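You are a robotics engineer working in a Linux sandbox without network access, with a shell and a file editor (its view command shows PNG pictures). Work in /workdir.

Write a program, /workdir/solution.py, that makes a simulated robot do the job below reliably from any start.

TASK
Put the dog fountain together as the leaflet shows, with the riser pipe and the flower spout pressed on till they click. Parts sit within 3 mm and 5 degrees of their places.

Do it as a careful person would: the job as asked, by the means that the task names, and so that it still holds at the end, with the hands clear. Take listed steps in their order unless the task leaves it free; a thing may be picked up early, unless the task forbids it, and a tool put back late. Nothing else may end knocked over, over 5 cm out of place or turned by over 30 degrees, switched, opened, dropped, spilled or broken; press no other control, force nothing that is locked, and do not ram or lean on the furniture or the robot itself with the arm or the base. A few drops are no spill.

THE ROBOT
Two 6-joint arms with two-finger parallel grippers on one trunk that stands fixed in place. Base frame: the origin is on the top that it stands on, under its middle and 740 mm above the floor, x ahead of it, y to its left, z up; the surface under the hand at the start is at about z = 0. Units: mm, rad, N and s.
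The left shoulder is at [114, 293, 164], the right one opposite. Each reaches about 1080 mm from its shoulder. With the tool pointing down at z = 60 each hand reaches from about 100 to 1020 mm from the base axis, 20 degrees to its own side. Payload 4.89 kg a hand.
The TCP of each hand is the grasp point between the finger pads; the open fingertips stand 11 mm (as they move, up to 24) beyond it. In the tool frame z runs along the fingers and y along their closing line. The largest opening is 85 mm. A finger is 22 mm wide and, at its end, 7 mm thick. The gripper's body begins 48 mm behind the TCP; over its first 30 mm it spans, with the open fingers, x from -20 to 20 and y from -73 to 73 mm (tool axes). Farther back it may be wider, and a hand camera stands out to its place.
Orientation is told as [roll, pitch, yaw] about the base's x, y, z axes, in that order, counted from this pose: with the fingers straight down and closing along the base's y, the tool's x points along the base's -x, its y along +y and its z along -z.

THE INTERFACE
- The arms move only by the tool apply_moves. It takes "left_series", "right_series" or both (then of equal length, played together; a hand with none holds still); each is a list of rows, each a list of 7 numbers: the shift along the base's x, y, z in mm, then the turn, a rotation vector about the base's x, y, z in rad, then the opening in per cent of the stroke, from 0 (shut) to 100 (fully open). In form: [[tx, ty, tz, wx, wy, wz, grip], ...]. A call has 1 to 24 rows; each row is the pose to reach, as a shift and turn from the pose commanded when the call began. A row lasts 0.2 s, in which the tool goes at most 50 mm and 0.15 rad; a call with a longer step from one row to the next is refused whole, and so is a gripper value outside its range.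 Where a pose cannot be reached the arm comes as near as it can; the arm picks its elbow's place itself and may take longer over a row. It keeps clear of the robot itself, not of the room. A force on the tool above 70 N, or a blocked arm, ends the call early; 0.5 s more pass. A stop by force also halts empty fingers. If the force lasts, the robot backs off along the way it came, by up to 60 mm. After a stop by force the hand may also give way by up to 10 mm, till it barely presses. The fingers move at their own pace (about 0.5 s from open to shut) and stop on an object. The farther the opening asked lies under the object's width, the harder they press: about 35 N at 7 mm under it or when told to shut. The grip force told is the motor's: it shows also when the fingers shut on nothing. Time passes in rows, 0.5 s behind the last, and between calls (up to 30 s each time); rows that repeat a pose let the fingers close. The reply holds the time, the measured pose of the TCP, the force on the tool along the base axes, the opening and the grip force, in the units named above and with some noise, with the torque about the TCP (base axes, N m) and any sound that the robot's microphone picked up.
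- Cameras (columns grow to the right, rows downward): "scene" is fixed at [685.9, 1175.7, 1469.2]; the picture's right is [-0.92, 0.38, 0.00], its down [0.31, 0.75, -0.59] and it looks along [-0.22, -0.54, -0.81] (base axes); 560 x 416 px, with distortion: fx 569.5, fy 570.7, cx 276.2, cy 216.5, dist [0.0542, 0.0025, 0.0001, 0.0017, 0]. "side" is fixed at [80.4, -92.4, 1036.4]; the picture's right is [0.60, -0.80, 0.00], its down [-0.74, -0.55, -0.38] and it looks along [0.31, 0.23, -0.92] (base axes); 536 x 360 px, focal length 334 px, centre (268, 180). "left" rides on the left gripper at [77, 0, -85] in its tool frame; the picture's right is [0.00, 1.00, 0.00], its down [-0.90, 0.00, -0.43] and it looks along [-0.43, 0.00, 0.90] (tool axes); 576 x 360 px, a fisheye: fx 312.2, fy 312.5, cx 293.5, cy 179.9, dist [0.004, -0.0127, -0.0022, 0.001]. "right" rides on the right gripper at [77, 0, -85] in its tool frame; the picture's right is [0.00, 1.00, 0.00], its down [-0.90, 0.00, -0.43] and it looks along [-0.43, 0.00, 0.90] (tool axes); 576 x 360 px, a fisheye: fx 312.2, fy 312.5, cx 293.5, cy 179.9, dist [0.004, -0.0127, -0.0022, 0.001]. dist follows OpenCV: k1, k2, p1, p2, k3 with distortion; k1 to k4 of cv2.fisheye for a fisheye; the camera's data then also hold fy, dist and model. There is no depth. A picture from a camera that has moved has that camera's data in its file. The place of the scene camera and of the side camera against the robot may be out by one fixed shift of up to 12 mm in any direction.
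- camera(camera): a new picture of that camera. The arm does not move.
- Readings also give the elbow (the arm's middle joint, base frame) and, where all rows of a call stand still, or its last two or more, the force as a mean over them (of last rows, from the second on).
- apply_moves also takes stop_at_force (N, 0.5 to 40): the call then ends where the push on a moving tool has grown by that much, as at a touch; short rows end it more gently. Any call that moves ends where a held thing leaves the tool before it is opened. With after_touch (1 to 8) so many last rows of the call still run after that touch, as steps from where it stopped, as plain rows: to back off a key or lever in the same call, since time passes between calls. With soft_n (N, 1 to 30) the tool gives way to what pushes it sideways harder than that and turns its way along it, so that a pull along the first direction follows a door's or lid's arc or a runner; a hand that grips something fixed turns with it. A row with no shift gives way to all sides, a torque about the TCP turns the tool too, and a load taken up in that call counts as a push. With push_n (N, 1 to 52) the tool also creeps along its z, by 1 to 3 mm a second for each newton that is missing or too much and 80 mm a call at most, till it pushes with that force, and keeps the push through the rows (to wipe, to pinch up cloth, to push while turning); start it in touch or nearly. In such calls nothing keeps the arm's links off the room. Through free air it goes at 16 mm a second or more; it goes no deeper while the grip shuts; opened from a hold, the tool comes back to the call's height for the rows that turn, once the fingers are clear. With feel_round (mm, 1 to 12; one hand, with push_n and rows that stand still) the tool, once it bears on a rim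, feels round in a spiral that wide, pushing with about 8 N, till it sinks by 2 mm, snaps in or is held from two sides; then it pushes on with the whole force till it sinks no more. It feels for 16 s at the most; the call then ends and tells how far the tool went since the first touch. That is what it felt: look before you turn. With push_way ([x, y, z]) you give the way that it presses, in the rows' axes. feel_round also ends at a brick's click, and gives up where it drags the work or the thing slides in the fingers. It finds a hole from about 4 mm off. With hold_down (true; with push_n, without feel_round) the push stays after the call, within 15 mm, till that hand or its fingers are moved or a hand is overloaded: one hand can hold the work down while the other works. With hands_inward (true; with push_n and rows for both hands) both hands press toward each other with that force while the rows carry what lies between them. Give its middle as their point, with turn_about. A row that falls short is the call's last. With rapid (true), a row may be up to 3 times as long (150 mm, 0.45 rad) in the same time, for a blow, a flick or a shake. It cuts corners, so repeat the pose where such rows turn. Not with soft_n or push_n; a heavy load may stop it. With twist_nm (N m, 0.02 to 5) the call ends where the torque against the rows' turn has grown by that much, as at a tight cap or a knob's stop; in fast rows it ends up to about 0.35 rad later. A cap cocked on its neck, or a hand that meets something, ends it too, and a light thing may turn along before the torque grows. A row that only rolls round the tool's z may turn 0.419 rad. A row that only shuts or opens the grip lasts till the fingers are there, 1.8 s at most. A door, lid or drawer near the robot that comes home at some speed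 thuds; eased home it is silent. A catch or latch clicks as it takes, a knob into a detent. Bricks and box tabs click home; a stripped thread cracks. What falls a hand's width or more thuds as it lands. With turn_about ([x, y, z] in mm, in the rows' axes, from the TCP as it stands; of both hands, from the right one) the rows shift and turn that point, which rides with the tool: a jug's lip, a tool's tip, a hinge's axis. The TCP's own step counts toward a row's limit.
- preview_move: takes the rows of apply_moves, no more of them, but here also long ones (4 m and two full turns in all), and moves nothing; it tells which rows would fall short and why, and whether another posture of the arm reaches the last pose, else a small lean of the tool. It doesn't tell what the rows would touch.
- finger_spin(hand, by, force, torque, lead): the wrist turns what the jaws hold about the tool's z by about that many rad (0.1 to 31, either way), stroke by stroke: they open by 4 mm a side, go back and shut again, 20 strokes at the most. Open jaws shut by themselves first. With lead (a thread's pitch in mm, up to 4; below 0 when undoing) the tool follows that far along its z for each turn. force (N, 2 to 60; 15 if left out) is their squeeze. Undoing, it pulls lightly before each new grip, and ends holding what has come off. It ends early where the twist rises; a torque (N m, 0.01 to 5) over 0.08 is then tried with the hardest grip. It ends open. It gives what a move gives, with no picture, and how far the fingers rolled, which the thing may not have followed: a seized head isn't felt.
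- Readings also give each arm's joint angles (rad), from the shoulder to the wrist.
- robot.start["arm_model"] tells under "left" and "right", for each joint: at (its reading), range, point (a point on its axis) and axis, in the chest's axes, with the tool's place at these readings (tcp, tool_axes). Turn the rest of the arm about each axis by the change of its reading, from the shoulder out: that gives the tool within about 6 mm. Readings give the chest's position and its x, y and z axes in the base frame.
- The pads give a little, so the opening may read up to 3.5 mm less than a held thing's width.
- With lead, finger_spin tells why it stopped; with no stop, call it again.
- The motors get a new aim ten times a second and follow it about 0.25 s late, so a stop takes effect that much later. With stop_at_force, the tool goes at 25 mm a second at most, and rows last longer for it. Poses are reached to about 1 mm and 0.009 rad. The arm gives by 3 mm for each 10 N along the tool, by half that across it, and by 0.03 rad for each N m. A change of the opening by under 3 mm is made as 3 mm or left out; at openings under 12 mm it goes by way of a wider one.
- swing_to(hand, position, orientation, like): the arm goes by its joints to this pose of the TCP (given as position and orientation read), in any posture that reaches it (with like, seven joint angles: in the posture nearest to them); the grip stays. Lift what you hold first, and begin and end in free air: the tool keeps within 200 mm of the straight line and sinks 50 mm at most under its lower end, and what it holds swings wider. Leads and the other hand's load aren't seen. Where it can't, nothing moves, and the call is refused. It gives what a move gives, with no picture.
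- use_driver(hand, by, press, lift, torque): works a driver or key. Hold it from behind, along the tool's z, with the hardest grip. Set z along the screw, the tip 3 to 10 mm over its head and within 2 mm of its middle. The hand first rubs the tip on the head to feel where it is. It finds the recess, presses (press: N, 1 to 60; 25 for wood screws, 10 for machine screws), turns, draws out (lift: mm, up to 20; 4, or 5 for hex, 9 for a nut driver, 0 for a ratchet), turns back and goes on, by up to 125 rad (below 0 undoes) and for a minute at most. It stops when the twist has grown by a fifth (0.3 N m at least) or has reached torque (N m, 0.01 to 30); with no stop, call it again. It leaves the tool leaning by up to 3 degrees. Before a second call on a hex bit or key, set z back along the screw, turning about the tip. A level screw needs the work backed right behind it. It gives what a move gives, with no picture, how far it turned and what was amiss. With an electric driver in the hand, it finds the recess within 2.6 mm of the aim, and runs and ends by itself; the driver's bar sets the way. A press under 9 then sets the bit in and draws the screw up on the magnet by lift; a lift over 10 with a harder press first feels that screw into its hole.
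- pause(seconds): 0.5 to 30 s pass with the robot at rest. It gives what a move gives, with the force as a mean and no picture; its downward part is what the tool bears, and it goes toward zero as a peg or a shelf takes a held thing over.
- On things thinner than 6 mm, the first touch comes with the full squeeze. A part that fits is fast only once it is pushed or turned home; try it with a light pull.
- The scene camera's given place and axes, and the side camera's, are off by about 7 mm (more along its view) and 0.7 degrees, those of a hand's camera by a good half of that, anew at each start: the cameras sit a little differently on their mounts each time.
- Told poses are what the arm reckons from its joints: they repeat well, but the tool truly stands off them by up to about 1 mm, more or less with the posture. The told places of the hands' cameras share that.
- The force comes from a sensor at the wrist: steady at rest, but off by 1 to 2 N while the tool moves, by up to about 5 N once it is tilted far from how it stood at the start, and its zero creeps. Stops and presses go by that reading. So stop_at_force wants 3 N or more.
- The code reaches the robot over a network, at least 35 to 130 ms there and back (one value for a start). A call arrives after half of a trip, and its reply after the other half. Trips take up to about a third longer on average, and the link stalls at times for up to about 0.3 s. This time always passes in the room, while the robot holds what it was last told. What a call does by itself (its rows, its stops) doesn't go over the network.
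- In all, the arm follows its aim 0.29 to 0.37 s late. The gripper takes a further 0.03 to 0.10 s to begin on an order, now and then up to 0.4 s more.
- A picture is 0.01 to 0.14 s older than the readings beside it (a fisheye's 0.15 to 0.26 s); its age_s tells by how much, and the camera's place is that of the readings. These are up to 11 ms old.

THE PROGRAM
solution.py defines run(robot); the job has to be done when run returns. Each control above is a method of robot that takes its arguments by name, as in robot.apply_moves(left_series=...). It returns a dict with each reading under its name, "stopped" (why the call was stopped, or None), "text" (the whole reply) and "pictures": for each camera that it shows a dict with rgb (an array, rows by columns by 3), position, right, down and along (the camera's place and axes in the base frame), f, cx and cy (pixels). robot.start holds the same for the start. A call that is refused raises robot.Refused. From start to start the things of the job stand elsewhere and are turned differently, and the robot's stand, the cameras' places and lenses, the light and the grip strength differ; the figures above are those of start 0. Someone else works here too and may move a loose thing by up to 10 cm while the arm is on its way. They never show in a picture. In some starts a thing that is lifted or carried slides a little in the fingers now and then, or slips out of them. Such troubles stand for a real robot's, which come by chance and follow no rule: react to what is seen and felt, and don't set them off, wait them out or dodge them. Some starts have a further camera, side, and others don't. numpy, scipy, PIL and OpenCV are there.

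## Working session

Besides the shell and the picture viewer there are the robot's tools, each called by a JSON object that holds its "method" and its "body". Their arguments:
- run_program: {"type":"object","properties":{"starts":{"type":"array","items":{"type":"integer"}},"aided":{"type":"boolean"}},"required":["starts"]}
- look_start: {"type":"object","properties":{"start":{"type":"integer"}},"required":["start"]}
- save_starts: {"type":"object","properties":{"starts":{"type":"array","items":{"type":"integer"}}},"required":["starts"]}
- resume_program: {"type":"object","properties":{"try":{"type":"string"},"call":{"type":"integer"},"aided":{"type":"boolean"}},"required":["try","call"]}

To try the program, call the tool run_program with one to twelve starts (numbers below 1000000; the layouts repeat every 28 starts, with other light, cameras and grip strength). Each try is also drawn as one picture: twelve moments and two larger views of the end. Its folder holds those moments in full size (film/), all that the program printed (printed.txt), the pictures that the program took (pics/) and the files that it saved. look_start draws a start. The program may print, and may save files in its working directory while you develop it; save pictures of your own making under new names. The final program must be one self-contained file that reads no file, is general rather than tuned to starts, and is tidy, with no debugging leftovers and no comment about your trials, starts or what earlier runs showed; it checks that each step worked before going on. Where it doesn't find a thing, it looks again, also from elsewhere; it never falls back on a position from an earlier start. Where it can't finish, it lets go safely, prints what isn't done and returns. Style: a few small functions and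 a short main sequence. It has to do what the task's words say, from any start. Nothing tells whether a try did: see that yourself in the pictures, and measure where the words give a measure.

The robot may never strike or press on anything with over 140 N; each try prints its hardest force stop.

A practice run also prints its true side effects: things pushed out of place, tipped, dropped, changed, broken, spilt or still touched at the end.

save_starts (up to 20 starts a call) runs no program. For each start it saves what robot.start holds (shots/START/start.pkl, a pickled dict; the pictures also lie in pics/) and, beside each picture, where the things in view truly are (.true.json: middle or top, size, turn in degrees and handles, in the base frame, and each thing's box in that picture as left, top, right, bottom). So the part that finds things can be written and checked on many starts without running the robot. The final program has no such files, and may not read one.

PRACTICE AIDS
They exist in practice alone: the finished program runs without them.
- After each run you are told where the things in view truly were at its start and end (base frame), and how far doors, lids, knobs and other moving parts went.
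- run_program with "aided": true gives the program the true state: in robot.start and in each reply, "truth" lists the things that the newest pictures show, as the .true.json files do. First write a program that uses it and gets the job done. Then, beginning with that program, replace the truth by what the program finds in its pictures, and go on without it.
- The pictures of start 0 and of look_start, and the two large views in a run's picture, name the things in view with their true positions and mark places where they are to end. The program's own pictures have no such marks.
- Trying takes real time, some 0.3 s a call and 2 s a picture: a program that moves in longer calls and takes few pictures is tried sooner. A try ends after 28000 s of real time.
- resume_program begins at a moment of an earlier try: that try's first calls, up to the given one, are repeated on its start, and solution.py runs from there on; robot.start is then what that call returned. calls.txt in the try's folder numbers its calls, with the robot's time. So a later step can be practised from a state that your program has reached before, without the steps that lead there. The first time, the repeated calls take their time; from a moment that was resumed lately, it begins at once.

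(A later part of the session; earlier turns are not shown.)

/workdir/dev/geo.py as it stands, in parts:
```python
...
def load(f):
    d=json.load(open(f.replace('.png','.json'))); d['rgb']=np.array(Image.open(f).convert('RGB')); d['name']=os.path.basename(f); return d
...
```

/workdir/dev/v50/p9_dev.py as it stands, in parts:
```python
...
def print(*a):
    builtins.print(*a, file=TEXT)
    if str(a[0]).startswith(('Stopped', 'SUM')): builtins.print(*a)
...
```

View /tmp/m1028.png

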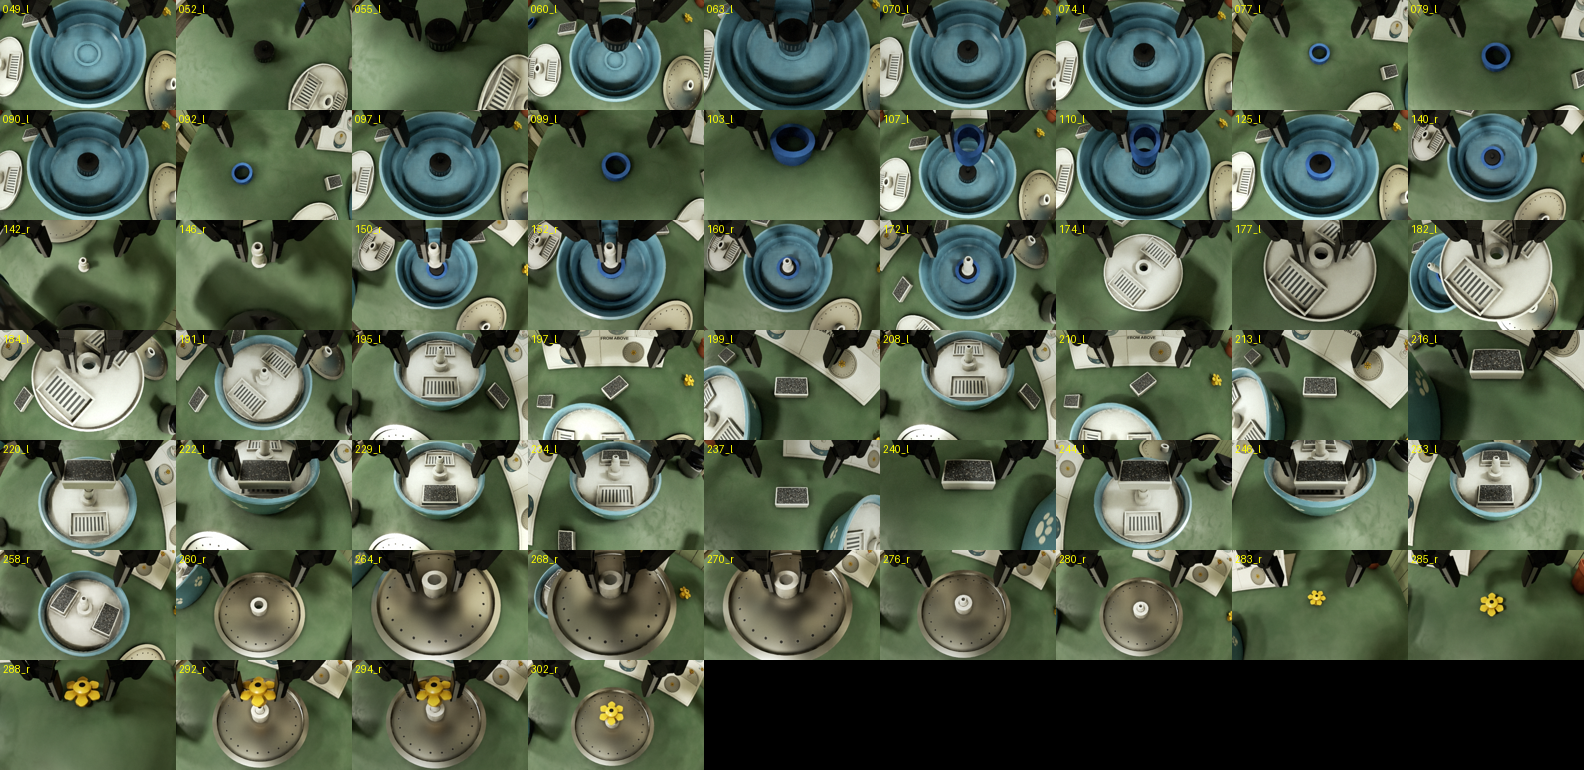

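View /tmp/m1027.png

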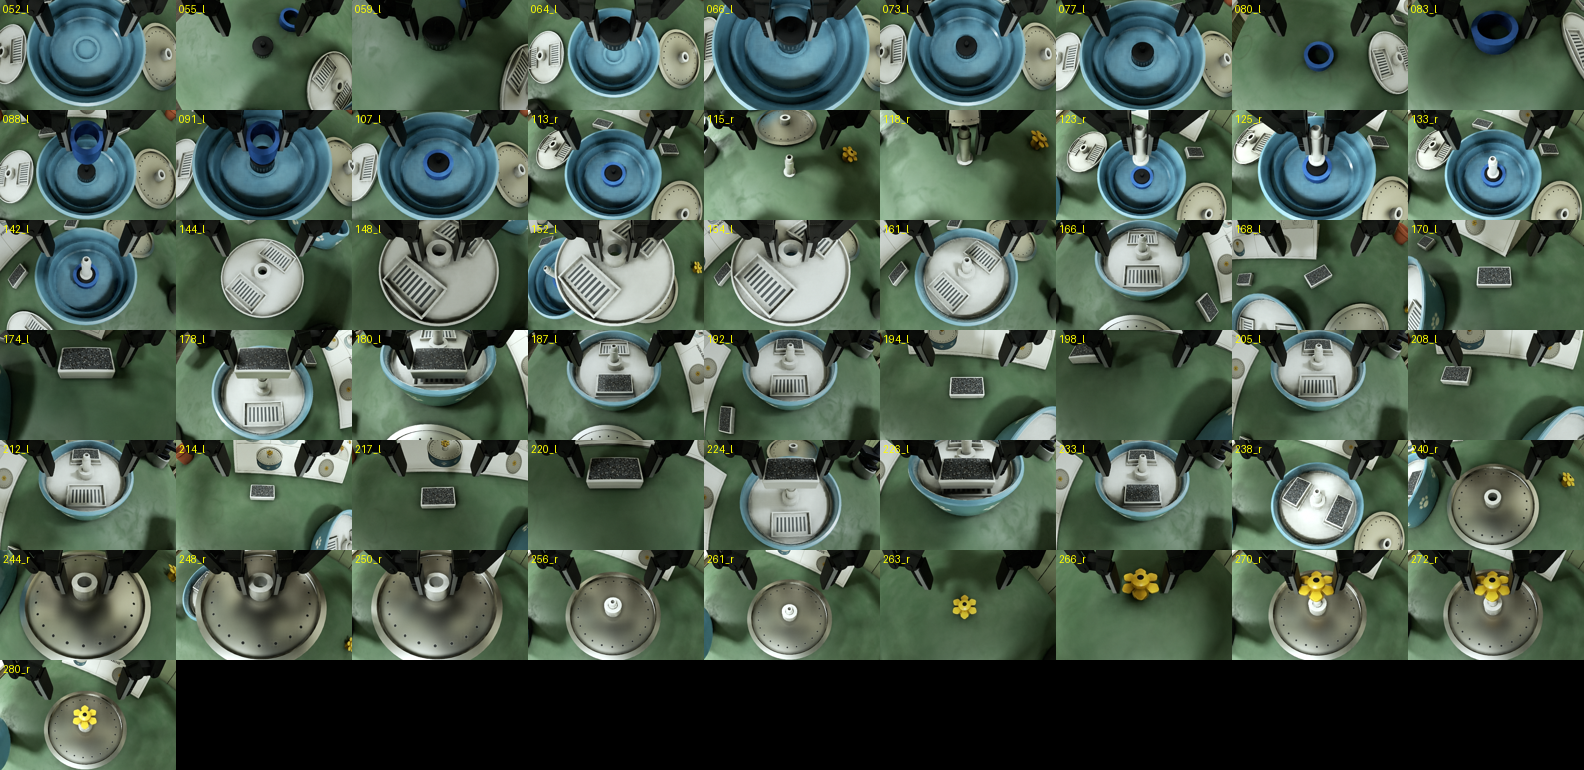

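View /tmp/m1034.png

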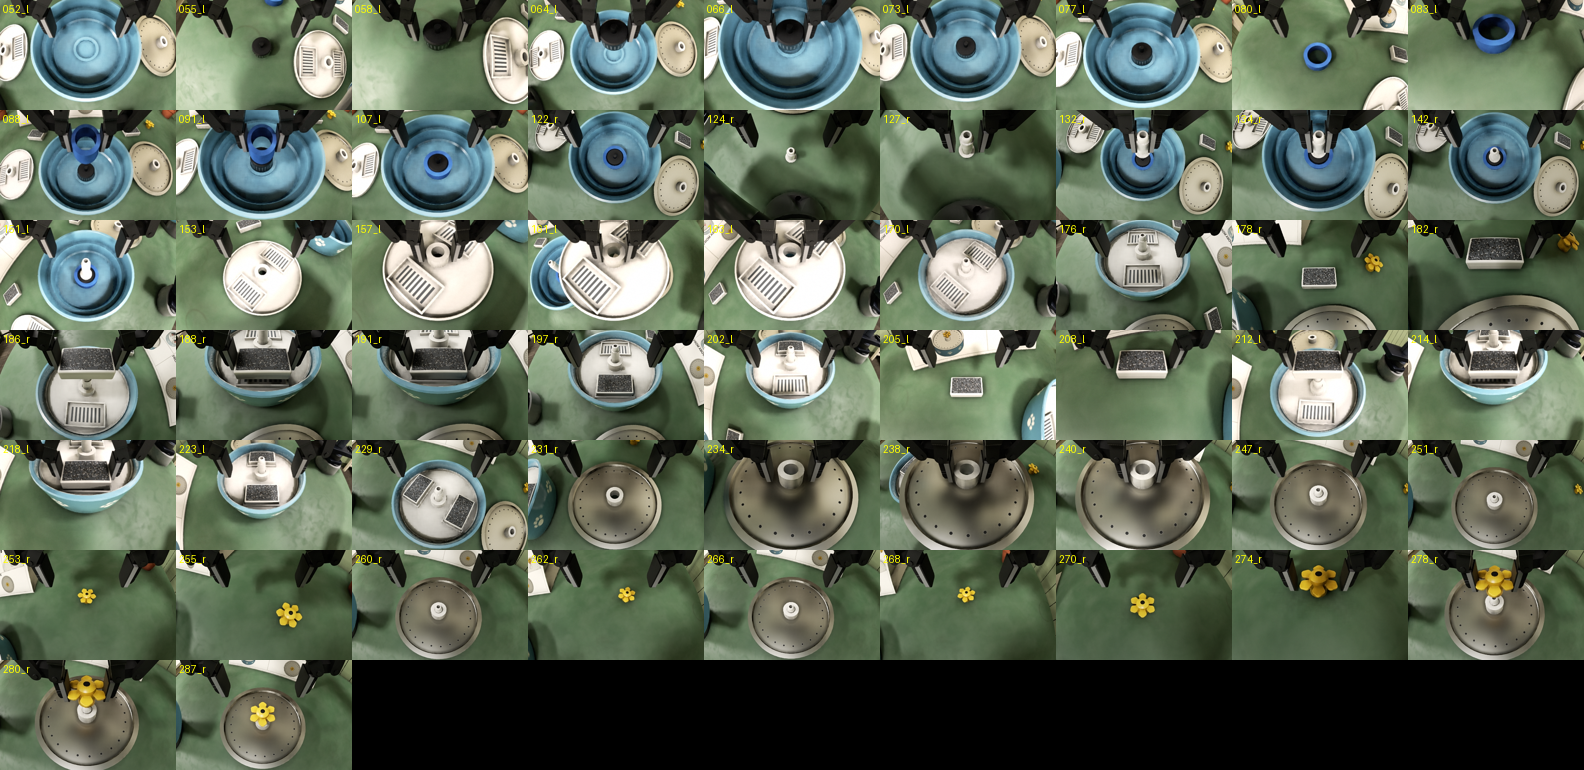

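```bash
cd /workdir/runs; sed -n 43,58p 051_start1028/calls.txt | tr '\n' ';'; echo; sed -n 160,182p 051_start1028/calls.txt | tr '\n' ';'; cd ../dev; python - <<'E'
from PIL import Image
fs=['079_left','092_left','099_left','199_left','213_left','216_left']
M=Image.new('RGB',(576*3,720))
for i,f in enumerate(fs): M.paste(Image.open(f'/workdir/runs/051_start1028/pics/{f}.png').rotate(180),(576*(i%3),360*(i//3)))
M.resize((1296,540)).save('/tmp/a.png')
import json
for f in fs: print(f,json.load(open(f'/workdir/runs/051_start1028/pics/{f}.json'))['position'])
E
```

```text
43 93.8 s apply_moves;44 97.3 s apply_moves;45 97.3 s camera;46 99.4 s apply_moves;47 101.1 s apply_moves;48 104.5 s apply_moves;49 104.6 s camera;50 106.4 s apply_moves;51 106.5 s camera;52 107.9 s apply_moves;53 109.6 s apply_moves;54 111.1 s apply_moves;55 112.5 s apply_moves;56 114.0 s apply_moves;57 114.0 s camera;58 114.1 s preview_move;
160 252.3 s apply_moves;161 253.7 s apply_moves;162 255.2 s apply_moves;163 256.6 s apply_moves;164 256.7 s camera;165 257.1 s preview_move;166 257.2 s preview_move;167 262.3 s apply_moves;168 262.3 s camera;169 266.7 s apply_moves;170 266.7 s camera;171 269.9 s apply_moves;172 270.0 s camera;173 273.8 s apply_moves;174 275.5 s apply_moves;175 277.1 s apply_moves;176 278.6 s apply_moves;177 278.6 s preview_move;178 278.7 s preview_move;179 283.1 s apply_moves;180 283.2 s camera;181 287.4 s apply_moves;182 287.5 s camera;079_left [389.7, 491.0, 185.7]
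092_left [352.5, 491.8, 248.8]
099_left [359.7, 548.2, 186.4]
199_left [398.4, -6.0, 185.9]
213_left [408.9, -9.4, 185.2]
216_left [407.9, -8.3, 106.6]
```

View /tmp/a.png

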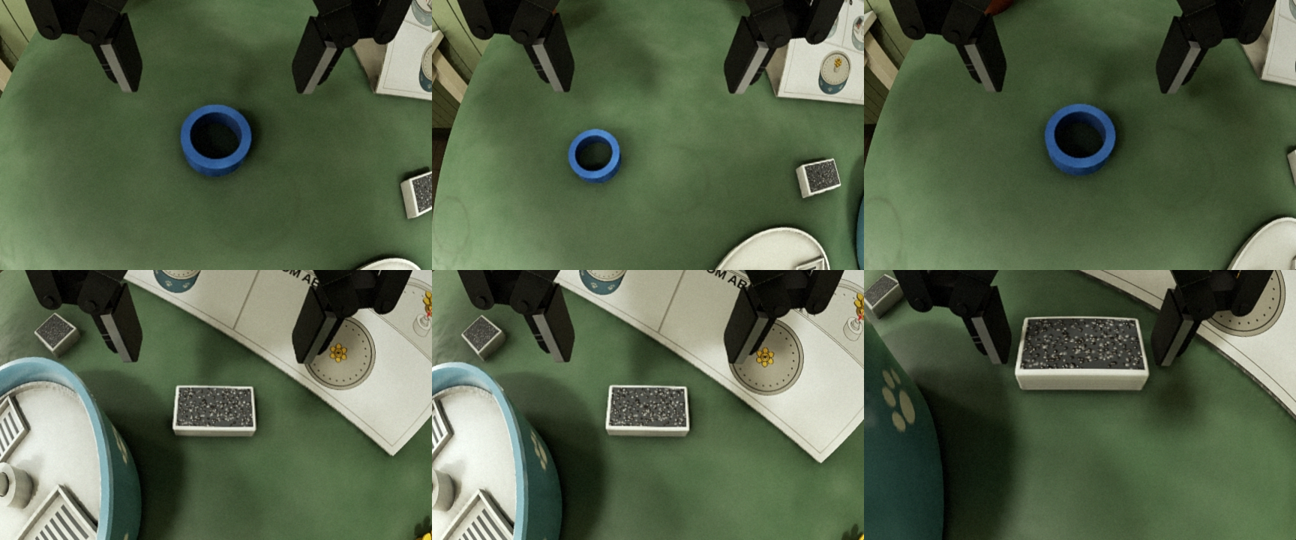

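View /tmp/m1031.png

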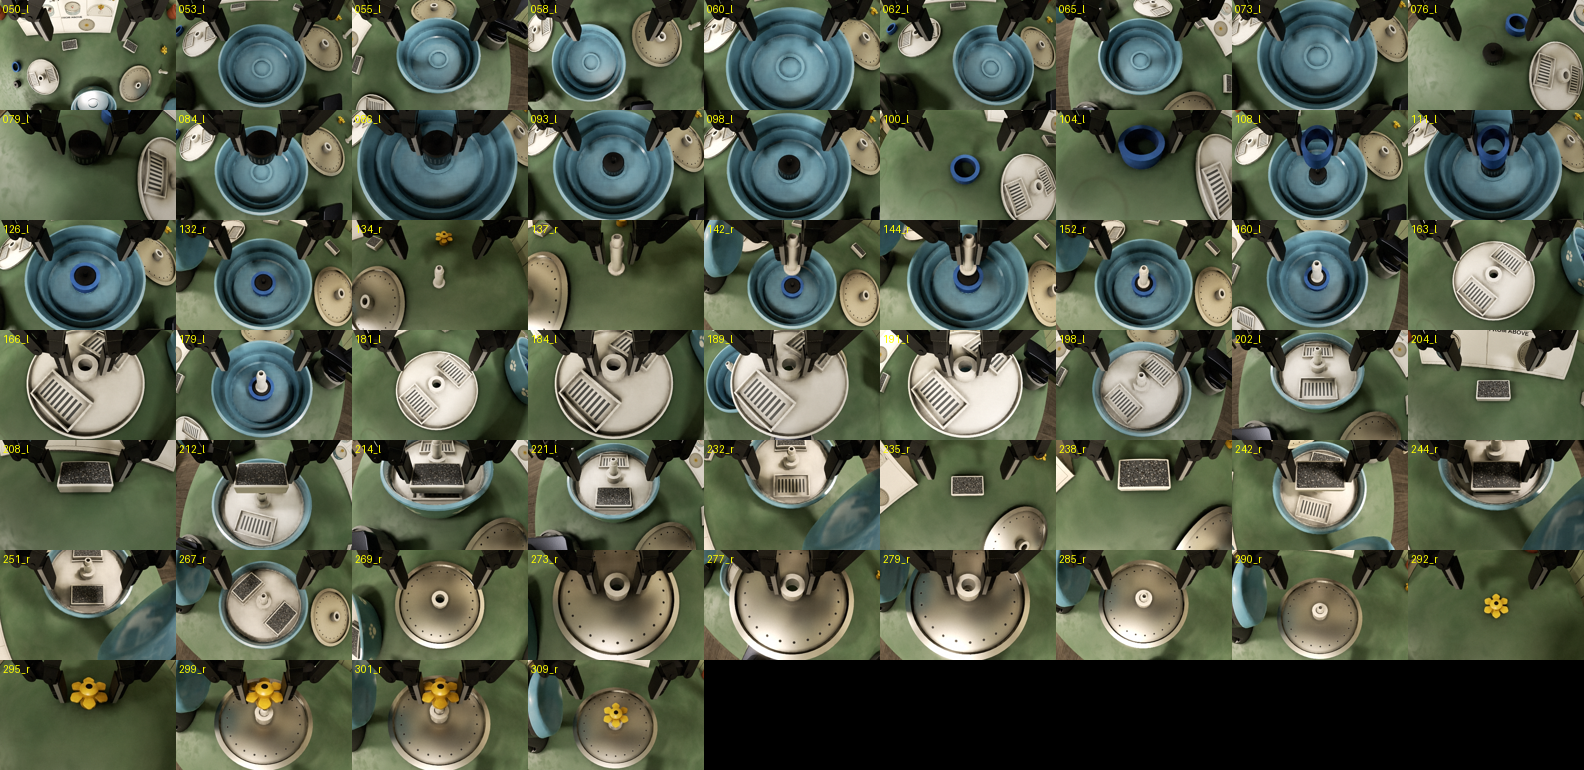

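View /tmp/m1030.png

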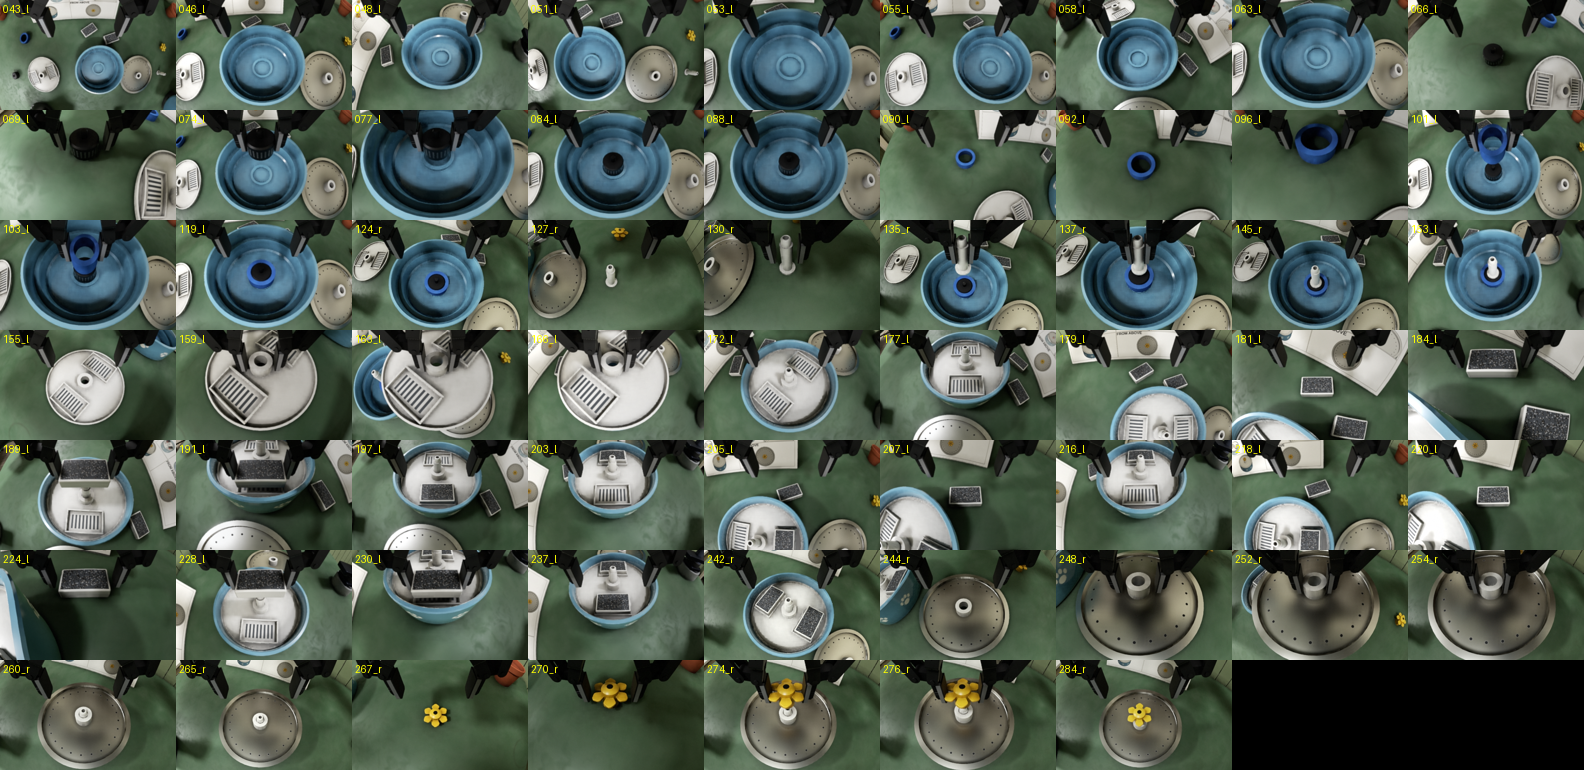

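View /tmp/m1033.png

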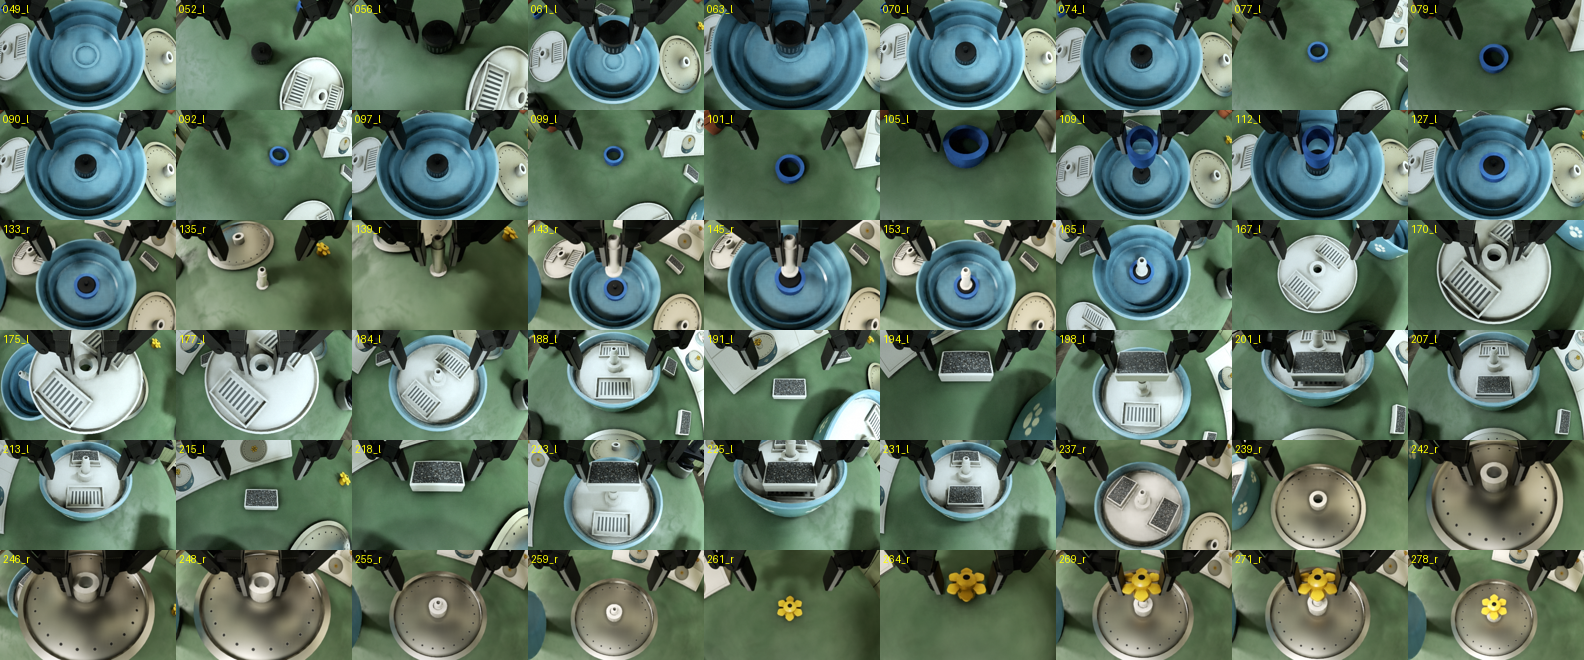

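{"method": "run_program", "body": {"starts": [1037,1038,1039,1040,1041,1042,1043,1044,1045,1046,1047,1048]}}

```text
start 1037: the program ran to its end; ended at 362 s after 227 calls; force stops 0; side effects: none; picture: runs/052_start1037/film.png
truly, at the start (base frame, mm): fountain basin middle [254.0, 143.0, 39.0], turned -99.0 degrees; cordless pump middle [267.0, 536.0, 21.0], turned -119.0 degrees; foam sleeve middle [427.0, 553.0, 11.0], turned -55.0 degrees; filter plate middle [274.0, 384.0, 11.0], turned -78.0 degrees; carbon filter middle [452.0, 315.0, 9.0], turned -1.0 degrees; carbon filter middle [430.0, -42.0, 9.0], turned -14.0 degrees; drinking dish middle [266.0, -98.0, 11.0], turned -90.0 degrees; riser pipe middle [327.0, -280.0, 33.0], turned 151.0 degrees; flower spout middle [399.0, -278.0, 17.0], turned 152.0 degrees; leaflet middle [626.0, 215.0, 133.0], turned -95.0 degrees
truly, at the end (base frame, mm): fountain basin middle [254.0, 143.0, 39.0], turned -99.0 degrees; cordless pump middle [254.0, 143.0, 30.0], turned -176.0 degrees; foam sleeve middle [254.0, 143.0, 26.0], turned -54.0 degrees; filter plate middle [254.0, 142.0, 56.0], turned -97.0 degrees; carbon filter middle [248.0, 91.0, 57.0], turned 83.0 degrees; carbon filter middle [261.0, 193.0, 57.0], turned -97.0 degrees; drinking dish middle [254.0, 143.0, 81.0], turned -61.0 degrees; riser pipe middle [254.0, 143.0, 72.0], turned -177.0 degrees; flower spout middle [254.0, 143.0, 112.0], turned -158.0 degrees; clay flowerpot middle [675.0, -410.0, 44.0], turned 180.0 degrees; leaflet middle [626.0, 215.0, 133.0], turned -95.0 degrees

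start 1038: the program ran to its end; ended at 397 s after 247 calls; force stops 0; side effects: none; picture: runs/052_start1038/film.png
truly, at the start (base frame, mm): fountain basin middle [276.0, 143.0, 39.0], turned -84.0 degrees; cordless pump middle [195.0, 557.0, 21.0], turned -75.0 degrees; foam sleeve middle [442.0, 517.0, 11.0], turned -78.0 degrees; filter plate middle [273.0, 382.0, 11.0], turned -94.0 degrees; carbon filter middle [449.0, 258.0, 9.0], turned -7.0 degrees; carbon filter middle [491.0, 148.0, 9.0], turned 2.0 degrees; drinking dish middle [259.0, -87.0, 11.0], turned -86.0 degrees; riser pipe middle [236.0, -270.0, 33.0], turned -147.0 degrees; flower spout middle [443.0, -220.0, 17.0], turned 161.0 degrees; leaflet middle [639.0, 145.0, 133.0], turned -89.0 degrees; clay flowerpot middle [665.0, 730.0, 44.0], turned 180.0 degrees
truly, at the end (base frame, mm): fountain basin middle [275.0, 142.0, 39.0], turned -83.0 degrees; foam sleeve middle [276.0, 142.0, 26.0], turned -75.0 degrees; filter plate middle [276.0, 141.0, 56.0], turned -83.0 degrees; carbon filter middle [269.0, 193.0, 57.0], turned -83.0 degrees; carbon filter middle [282.0, 89.0, 57.0], turned 97.0 degrees; drinking dish middle [276.0, 141.0, 81.0], turned -54.0 degrees; riser pipe middle [276.0, 141.0, 72.0], turned -152.0 degrees; flower spout middle [276.0, 141.0, 112.0], turned -144.0 degrees; clay flowerpot middle [675.0, -410.0, 44.0], turned 180.0 degrees

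start 1039: the program ran to its end; ended at 396 s after 237 calls; force stops 0; side effects: none; picture: runs/052_start1039/film.png
truly, at the start (base frame, mm): fountain basin middle [254.0, 129.0, 39.0], turned -89.0 degrees; cordless pump middle [228.0, 553.0, 21.0], turned -86.0 degrees; foam sleeve middle [450.0, 507.0, 11.0], turned -83.0 degrees; filter plate middle [269.0, 386.0, 11.0], turned -74.0 degrees; carbon filter middle [432.0, 278.0, 9.0], turned -4.0 degrees; carbon filter middle [413.0, 86.0, 9.0], turned -21.0 degrees; drinking dish middle [274.0, -94.0, 11.0], turned -95.0 degrees; riser pipe middle [207.0, -247.0, 33.0], turned 146.0 degrees; flower spout middle [384.0, -262.0, 17.0], turned 178.0 degrees; leaflet middle [628.0, 244.0, 133.0], turned -99.0 degrees; clay flowerpot middle [665.0, 730.0, 44.0], turned 180.0 degrees
truly, at the end (base frame, mm): fountain basin middle [254.0, 129.0, 39.0], turned -89.0 degrees; foam sleeve middle [254.0, 128.0, 26.0], turned -76.0 degrees; filter plate middle [255.0, 128.0, 56.0], turned -89.0 degrees; carbon filter middle [254.0, 180.0, 57.0], turned -88.0 degrees; carbon filter middle [256.0, 76.0, 57.0], turned 92.0 degrees; drinking dish middle [254.0, 128.0, 81.0], turned -67.0 degrees; riser pipe middle [254.0, 128.0, 72.0], turned 123.0 degrees; flower spout middle [254.0, 128.0, 112.0], turned -149.0 degrees; leaflet middle [628.0, 244.0, 133.0], turned -99.0 degrees; clay flowerpot middle [675.0, -410.0, 44.0], turned 180.0 degrees

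start 1040: the program ran to its end; ended at 385 s after 229 calls; force stops 0; side effects: none; picture: runs/052_start1040/film.png
truly, at the start (base frame, mm): fountain basin middle [284.0, 143.0, 39.0], turned -95.0 degrees; cordless pump middle [154.0, 560.0, 21.0], turned -112.0 degrees; foam sleeve middle [362.0, 561.0, 11.0], turned -80.0 degrees; filter plate middle [295.0, 385.0, 11.0], turned -70.0 degrees; carbon filter middle [452.0, 325.0, 9.0], turned 10.0 degrees; carbon filter middle [446.0, 83.0, 9.0], turned -18.0 degrees; drinking dish middle [273.0, -92.0, 11.0], turned -89.0 degrees; riser pipe middle [275.0, -251.0, 33.0], turned 149.0 degrees; flower spout middle [440.0, -269.0, 17.0], turned -169.0 degrees; leaflet middle [618.0, 110.0, 133.0], turned -83.0 degrees
truly, at the end (base frame, mm): fountain basin middle [284.0, 143.0, 39.0], turned -95.0 degrees; cordless pump middle [285.0, 143.0, 30.0], turned 172.0 degrees; foam sleeve middle [285.0, 143.0, 26.0], turned -75.0 degrees; filter plate middle [285.0, 142.0, 56.0], turned -94.0 degrees; carbon filter middle [288.0, 195.0, 57.0], turned -94.0 degrees; carbon filter middle [282.0, 91.0, 57.0], turned 87.0 degrees; drinking dish middle [285.0, 143.0, 81.0], turned -60.0 degrees; riser pipe middle [285.0, 143.0, 72.0], turned 143.0 degrees; flower spout middle [285.0, 143.0, 112.0], turned -154.0 degrees; clay flowerpot middle [675.0, -410.0, 44.0], turned 180.0 degrees

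start 1041: the program ran to its end; ended at 422 s after 261 calls; force stops 0; side effects: none; picture: runs/052_start1041/film.png
truly, at the start (base frame, mm): fountain basin middle [296.0, 143.0, 39.0], turned -85.0 degrees; cordless pump middle [202.0, 559.0, 21.0], turned -81.0 degrees; foam sleeve middle [461.0, 447.0, 11.0], turned -106.0 degrees; filter plate middle [256.0, 380.0, 11.0], turned -70.0 degrees; carbon filter middle [430.0, 323.0, 9.0], turned -39.0 degrees; carbon filter middle [495.0, 25.0, 9.0], turned -6.0 degrees; drinking dish middle [288.0, -93.0, 11.0], turned -85.0 degrees; riser pipe middle [122.0, -110.0, 33.0], turned -169.0 degrees; flower spout middle [481.0, -240.0, 17.0], turned -172.0 degrees; leaflet middle [645.0, 131.0, 133.0], turned -87.0 degrees; clay flowerpot middle [665.0, 730.0, 44.0], turned -180.0 degrees; clay flowerpot middle [675.0, -410.0, 44.0], turned -180.0 degrees
truly, at the end (base frame, mm): fountain basin middle [296.0, 143.0, 39.0], turned -85.0 degrees; cordless pump middle [296.0, 143.0, 30.0], turned -156.0 degrees; foam sleeve middle [296.0, 143.0, 26.0], turned -107.0 degrees; filter plate middle [297.0, 142.0, 56.0], turned -84.0 degrees; carbon filter middle [292.0, 194.0, 57.0], turned -83.0 degrees; carbon filter middle [303.0, 91.0, 57.0], turned 96.0 degrees; drinking dish middle [297.0, 143.0, 81.0], turned -56.0 degrees; riser pipe middle [296.0, 143.0, 72.0], turned -128.0 degrees; flower spout middle [296.0, 143.0, 112.0], turned -145.0 degrees; clay flowerpot middle [675.0, -410.0, 44.0], turned -180.0 degrees

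start 1042: the program ran to its end; ended at 394 s after 252 calls; force stops 0; side effects: none; picture: runs/052_start1042/film.png
truly, at the start (base frame, mm): fountain basin middle [280.0, 143.0, 39.0], turned -88.0 degrees; cordless pump middle [184.0, 545.0, 21.0], turned -99.0 degrees; foam sleeve middle [341.0, 543.0, 11.0], turned -121.0 degrees; filter plate middle [276.0, 386.0, 11.0], turned -88.0 degrees; carbon filter middle [489.0, 165.0, 9.0], turned 2.0 degrees; carbon filter middle [454.0, -14.0, 9.0], turned -12.0 degrees; drinking dish middle [277.0, -86.0, 11.0], turned -84.0 degrees; riser pipe middle [172.0, -235.0, 33.0], turned -164.0 degrees; flower spout middle [321.0, -272.0, 17.0], turned -173.0 degrees; leaflet middle [646.0, 48.0, 133.0], turned -83.0 degrees
truly, at the end (base frame, mm): fountain basin middle [280.0, 143.0, 39.0], turned -88.0 degrees; foam sleeve middle [280.0, 143.0, 26.0], turned -130.0 degrees; filter plate middle [280.0, 143.0, 56.0], turned -87.0 degrees; carbon filter middle [277.0, 194.0, 57.0], turned -86.0 degrees; carbon filter middle [282.0, 91.0, 57.0], turned 93.0 degrees; drinking dish middle [280.0, 143.0, 81.0], turned -54.0 degrees; riser pipe middle [279.0, 143.0, 72.0], turned 174.0 degrees; flower spout middle [279.0, 143.0, 112.0], turned -147.0 degrees; clay flowerpot middle [675.0, -410.0, 44.0], turned 180.0 degrees

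start 1043: the program ran to its end; ended at 404 s after 249 calls; force stops 0; side effects: none; picture: runs/052_start1043/film.png
truly, at the start (base frame, mm): fountain basin middle [259.0, 144.0, 39.0], turned -98.0 degrees; cordless pump middle [222.0, 579.0, 21.0], turned -91.0 degrees; foam sleeve middle [406.0, 571.0, 11.0], turned -77.0 degrees; filter plate middle [293.0, 379.0, 11.0], turned -76.0 degrees; carbon filter middle [454.0, 217.0, 9.0], turned 21.0 degrees; carbon filter middle [451.0, 85.0, 9.0], turned 5.0 degrees; drinking dish middle [274.0, -86.0, 11.0], turned -92.0 degrees; riser pipe middle [201.0, -220.0, 33.0], turned -171.0 degrees; flower spout middle [393.0, -243.0, 17.0], turned -142.0 degrees; clay flowerpot middle [665.0, 730.0, 44.0], turned 180.0 degrees; leaflet middle [630.0, 179.0, 133.0], turned -86.0 degrees
truly, at the end (base frame, mm): fountain basin middle [259.0, 144.0, 39.0], turned -98.0 degrees; foam sleeve middle [258.0, 143.0, 26.0], turned -73.0 degrees; filter plate middle [258.0, 144.0, 56.0], turned -96.0 degrees; carbon filter middle [252.0, 92.0, 57.0], turned 84.0 degrees; carbon filter middle [264.0, 196.0, 57.0], turned -96.0 degrees; drinking dish middle [259.0, 144.0, 81.0], turned -64.0 degrees; riser pipe middle [259.0, 144.0, 72.0], turned 166.0 degrees; flower spout middle [259.0, 144.0, 112.0], turned -97.0 degrees; clay flowerpot middle [675.0, -410.0, 44.0], turned 180.0 degrees; leaflet middle [630.0, 179.0, 133.0], turned -86.0 degrees

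start 1044: the program ran to its end; ended at 377 s after 227 calls; force stops 0; side effects: none; picture: runs/052_start1044/film.png
truly, at the start (base frame, mm): fountain basin middle [293.0, 145.0, 39.0], turned -93.0 degrees; cordless pump middle [265.0, 547.0, 21.0], turned -99.0 degrees; foam sleeve middle [398.0, 546.0, 11.0], turned -99.0 degrees; filter plate middle [281.0, 384.0, 11.0], turned -70.0 degrees; carbon filter middle [471.0, 235.0, 9.0], turned 16.0 degrees; carbon filter middle [470.0, 4.0, 9.0], turned 28.0 degrees; drinking dish middle [306.0, -75.0, 11.0], turned -91.0 degrees; riser pipe middle [265.0, -208.0, 33.0], turned -174.0 degrees; flower spout middle [448.0, -254.0, 17.0], turned -162.0 degrees; leaflet middle [641.0, 66.0, 133.0], turned -94.0 degrees; clay flowerpot middle [675.0, -410.0, 44.0], turned 180.0 degrees
truly, at the end (base frame, mm): fountain basin middle [293.0, 146.0, 39.0], turned -93.0 degrees; cordless pump middle [293.0, 145.0, 30.0], turned -151.0 degrees; foam sleeve middle [293.0, 146.0, 26.0], turned -106.0 degrees; filter plate middle [294.0, 144.0, 56.0], turned -90.0 degrees; carbon filter middle [295.0, 196.0, 57.0], turned -90.0 degrees; carbon filter middle [294.0, 92.0, 57.0], turned 90.0 degrees; drinking dish middle [294.0, 146.0, 81.0], turned -62.0 degrees; riser pipe middle [293.0, 145.0, 72.0], turned -140.0 degrees; flower spout middle [293.0, 145.0, 112.0], turned -152.0 degrees; clay flowerpot middle [675.0, -410.0, 44.0], turned 180.0 degrees

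start 1045: the program ran to its end; ended at 380 s after 242 calls; force stops 0; side effects: none; picture: runs/052_start1045/film.png
truly, at the start (base frame, mm): fountain basin middle [282.0, 140.0, 39.0], turned -91.0 degrees; cordless pump middle [249.0, 558.0, 21.0], turned -77.0 degrees; foam sleeve middle [407.0, 552.0, 11.0], turned -112.0 degrees; filter plate middle [242.0, 398.0, 11.0], turned -87.0 degrees; carbon filter middle [407.0, 296.0, 9.0], turned -27.0 degrees; carbon filter middle [424.0, -42.0, 9.0], turned 29.0 degrees; drinking dish middle [266.0, -86.0, 11.0], turned -90.0 degrees; riser pipe middle [231.0, -269.0, 33.0], turned 148.0 degrees; flower spout middle [311.0, -287.0, 17.0], turned 160.0 degrees; leaflet middle [619.0, 184.0, 133.0], turned -83.0 degrees
truly, at the end (base frame, mm): fountain basin middle [282.0, 140.0, 39.0], turned -91.0 degrees; cordless pump middle [282.0, 139.0, 30.0], turned -134.0 degrees; foam sleeve middle [282.0, 139.0, 26.0], turned -105.0 degrees; filter plate middle [282.0, 140.0, 56.0], turned -90.0 degrees; carbon filter middle [282.0, 87.0, 57.0], turned 90.0 degrees; carbon filter middle [282.0, 192.0, 57.0], turned -90.0 degrees; drinking dish middle [282.0, 140.0, 81.0], turned -60.0 degrees; riser pipe middle [282.0, 139.0, 72.0], turned 141.0 degrees; flower spout middle [311.0, -287.0, 17.0], turned 160.0 degrees; clay flowerpot middle [675.0, -410.0, 44.0], turned -180.0 degrees; leaflet middle [619.0, 184.0, 133.0], turned -83.0 degrees
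Stopped: the place for the flower spout was not found. Not done: flower spout

start 1046: the program ran to its end; ended at 407 s after 245 calls; force stops 0; side effects: none; picture: runs/052_start1046/film.png
truly, at the start (base frame, mm): fountain basin middle [308.0, 129.0, 39.0], turned -90.0 degrees; cordless pump middle [190.0, 546.0, 21.0], turned -96.0 degrees; foam sleeve middle [385.0, 552.0, 11.0], turned -90.0 degrees; filter plate middle [260.0, 385.0, 11.0], turned -81.0 degrees; carbon filter middle [446.0, 346.0, 9.0], turned -10.0 degrees; carbon filter middle [466.0, 87.0, 9.0], turned 12.0 degrees; drinking dish middle [206.0, -97.0, 11.0], turned -91.0 degrees; riser pipe middle [318.0, -272.0, 33.0], turned -156.0 degrees; flower spout middle [434.0, -269.0, 17.0], turned -171.0 degrees; leaflet middle [643.0, 53.0, 133.0], turned -89.0 degrees
truly, at the end (base frame, mm): fountain basin middle [308.0, 129.0, 39.0], turned -90.0 degrees; filter plate middle [308.0, 130.0, 56.0], turned -88.0 degrees; carbon filter middle [309.0, 79.0, 57.0], turned 92.0 degrees; carbon filter middle [306.0, 182.0, 57.0], turned -88.0 degrees; drinking dish middle [308.0, 130.0, 81.0], turned -62.0 degrees; riser pipe middle [308.0, 130.0, 72.0], turned -128.0 degrees; flower spout middle [308.0, 130.0, 112.0], turned -150.0 degrees; clay flowerpot middle [675.0, -410.0, 44.0], turned 180.0 degrees

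start 1047: the program ran to its end; ended at 301 s after 491 calls; force stops 0; side effects: none; picture: runs/052_start1047/film.png
truly, at the start (base frame, mm): fountain basin middle [291.0, 142.0, 39.0], turned -91.0 degrees; cordless pump middle [124.0, 532.0, 21.0], turned -70.0 degrees; foam sleeve middle [241.0, 553.0, 11.0], turned -113.0 degrees; filter plate middle [246.0, 375.0, 11.0], turned -68.0 degrees; carbon filter middle [494.0, 164.0, 9.0], turned -5.0 degrees; carbon filter middle [430.0, 83.0, 9.0], turned 6.0 degrees; drinking dish middle [296.0, -90.0, 11.0], turned -84.0 degrees; riser pipe middle [204.0, -257.0, 33.0], turned 178.0 degrees; flower spout middle [331.0, -250.0, 17.0], turned -157.0 degrees; leaflet middle [640.0, 130.0, 133.0], turned -87.0 degrees; clay flowerpot middle [675.0, -410.0, 44.0], turned 180.0 degrees
truly, at the end (base frame, mm): fountain basin middle [291.0, 142.0, 39.0], turned -91.0 degrees; cordless pump middle [195.0, 500.0, 21.0], turned -66.0 degrees; foam sleeve middle [241.0, 553.0, 11.0], turned -113.0 degrees; filter plate middle [246.0, 375.0, 11.0], turned -68.0 degrees; carbon filter middle [494.0, 164.0, 9.0], turned -5.0 degrees; carbon filter middle [430.0, 83.0, 9.0], turned 6.0 degrees; drinking dish middle [296.0, -90.0, 11.0], turned -84.0 degrees; riser pipe middle [204.0, -257.0, 33.0], turned 178.0 degrees; flower spout middle [331.0, -250.0, 17.0], turned -157.0 degrees; clay flowerpot middle [675.0, -410.0, 44.0], turned 180.0 degrees
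Stopped: the pump could not be put in. Not done: pump, foam sleeve, riser pipe, filter plate, carbon filter, carbon filter, drinking dish, flower spout

start 1048: the program ran to its end; ended at 439 s after 263 calls; force stops 0; side effects: none; picture: runs/052_start1048/film.png
truly, at the start (base frame, mm): fountain basin middle [288.0, 145.0, 39.0], turned -87.0 degrees; cordless pump middle [268.0, 583.0, 21.0], turned -114.0 degrees; foam sleeve middle [464.0, 508.0, 11.0], turned -89.0 degrees; filter plate middle [289.0, 389.0, 11.0], turned -76.0 degrees; carbon filter middle [440.0, 285.0, 9.0], turned -15.0 degrees; carbon filter middle [485.0, -9.0, 9.0], turned 19.0 degrees; drinking dish middle [305.0, -99.0, 11.0], turned -89.0 degrees; riser pipe middle [284.0, -235.0, 33.0], turned -164.0 degrees; flower spout middle [413.0, -265.0, 17.0], turned 163.0 degrees; leaflet middle [658.0, 171.0, 133.0], turned -92.0 degrees; clay flowerpot middle [665.0, 730.0, 44.0], turned 180.0 degrees; clay flowerpot middle [675.0, -410.0, 44.0], turned 180.0 degrees
truly, at the end (base frame, mm): fountain basin middle [288.0, 145.0, 39.0], turned -87.0 degrees; cordless pump middle [289.0, 145.0, 30.0], turned 173.0 degrees; foam sleeve middle [289.0, 145.0, 26.0], turned -92.0 degrees; filter plate middle [289.0, 145.0, 56.0], turned -86.0 degrees; carbon filter middle [285.0, 197.0, 57.0], turned -85.0 degrees; carbon filter middle [292.0, 93.0, 57.0], turned 94.0 degrees; drinking dish middle [288.0, 145.0, 81.0], turned -61.0 degrees; riser pipe middle [289.0, 145.0, 72.0], turned -133.0 degrees; flower spout middle [289.0, 145.0, 112.0], turned -147.0 degrees; clay flowerpot middle [675.0, -410.0, 44.0], turned 180.0 degrees
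```

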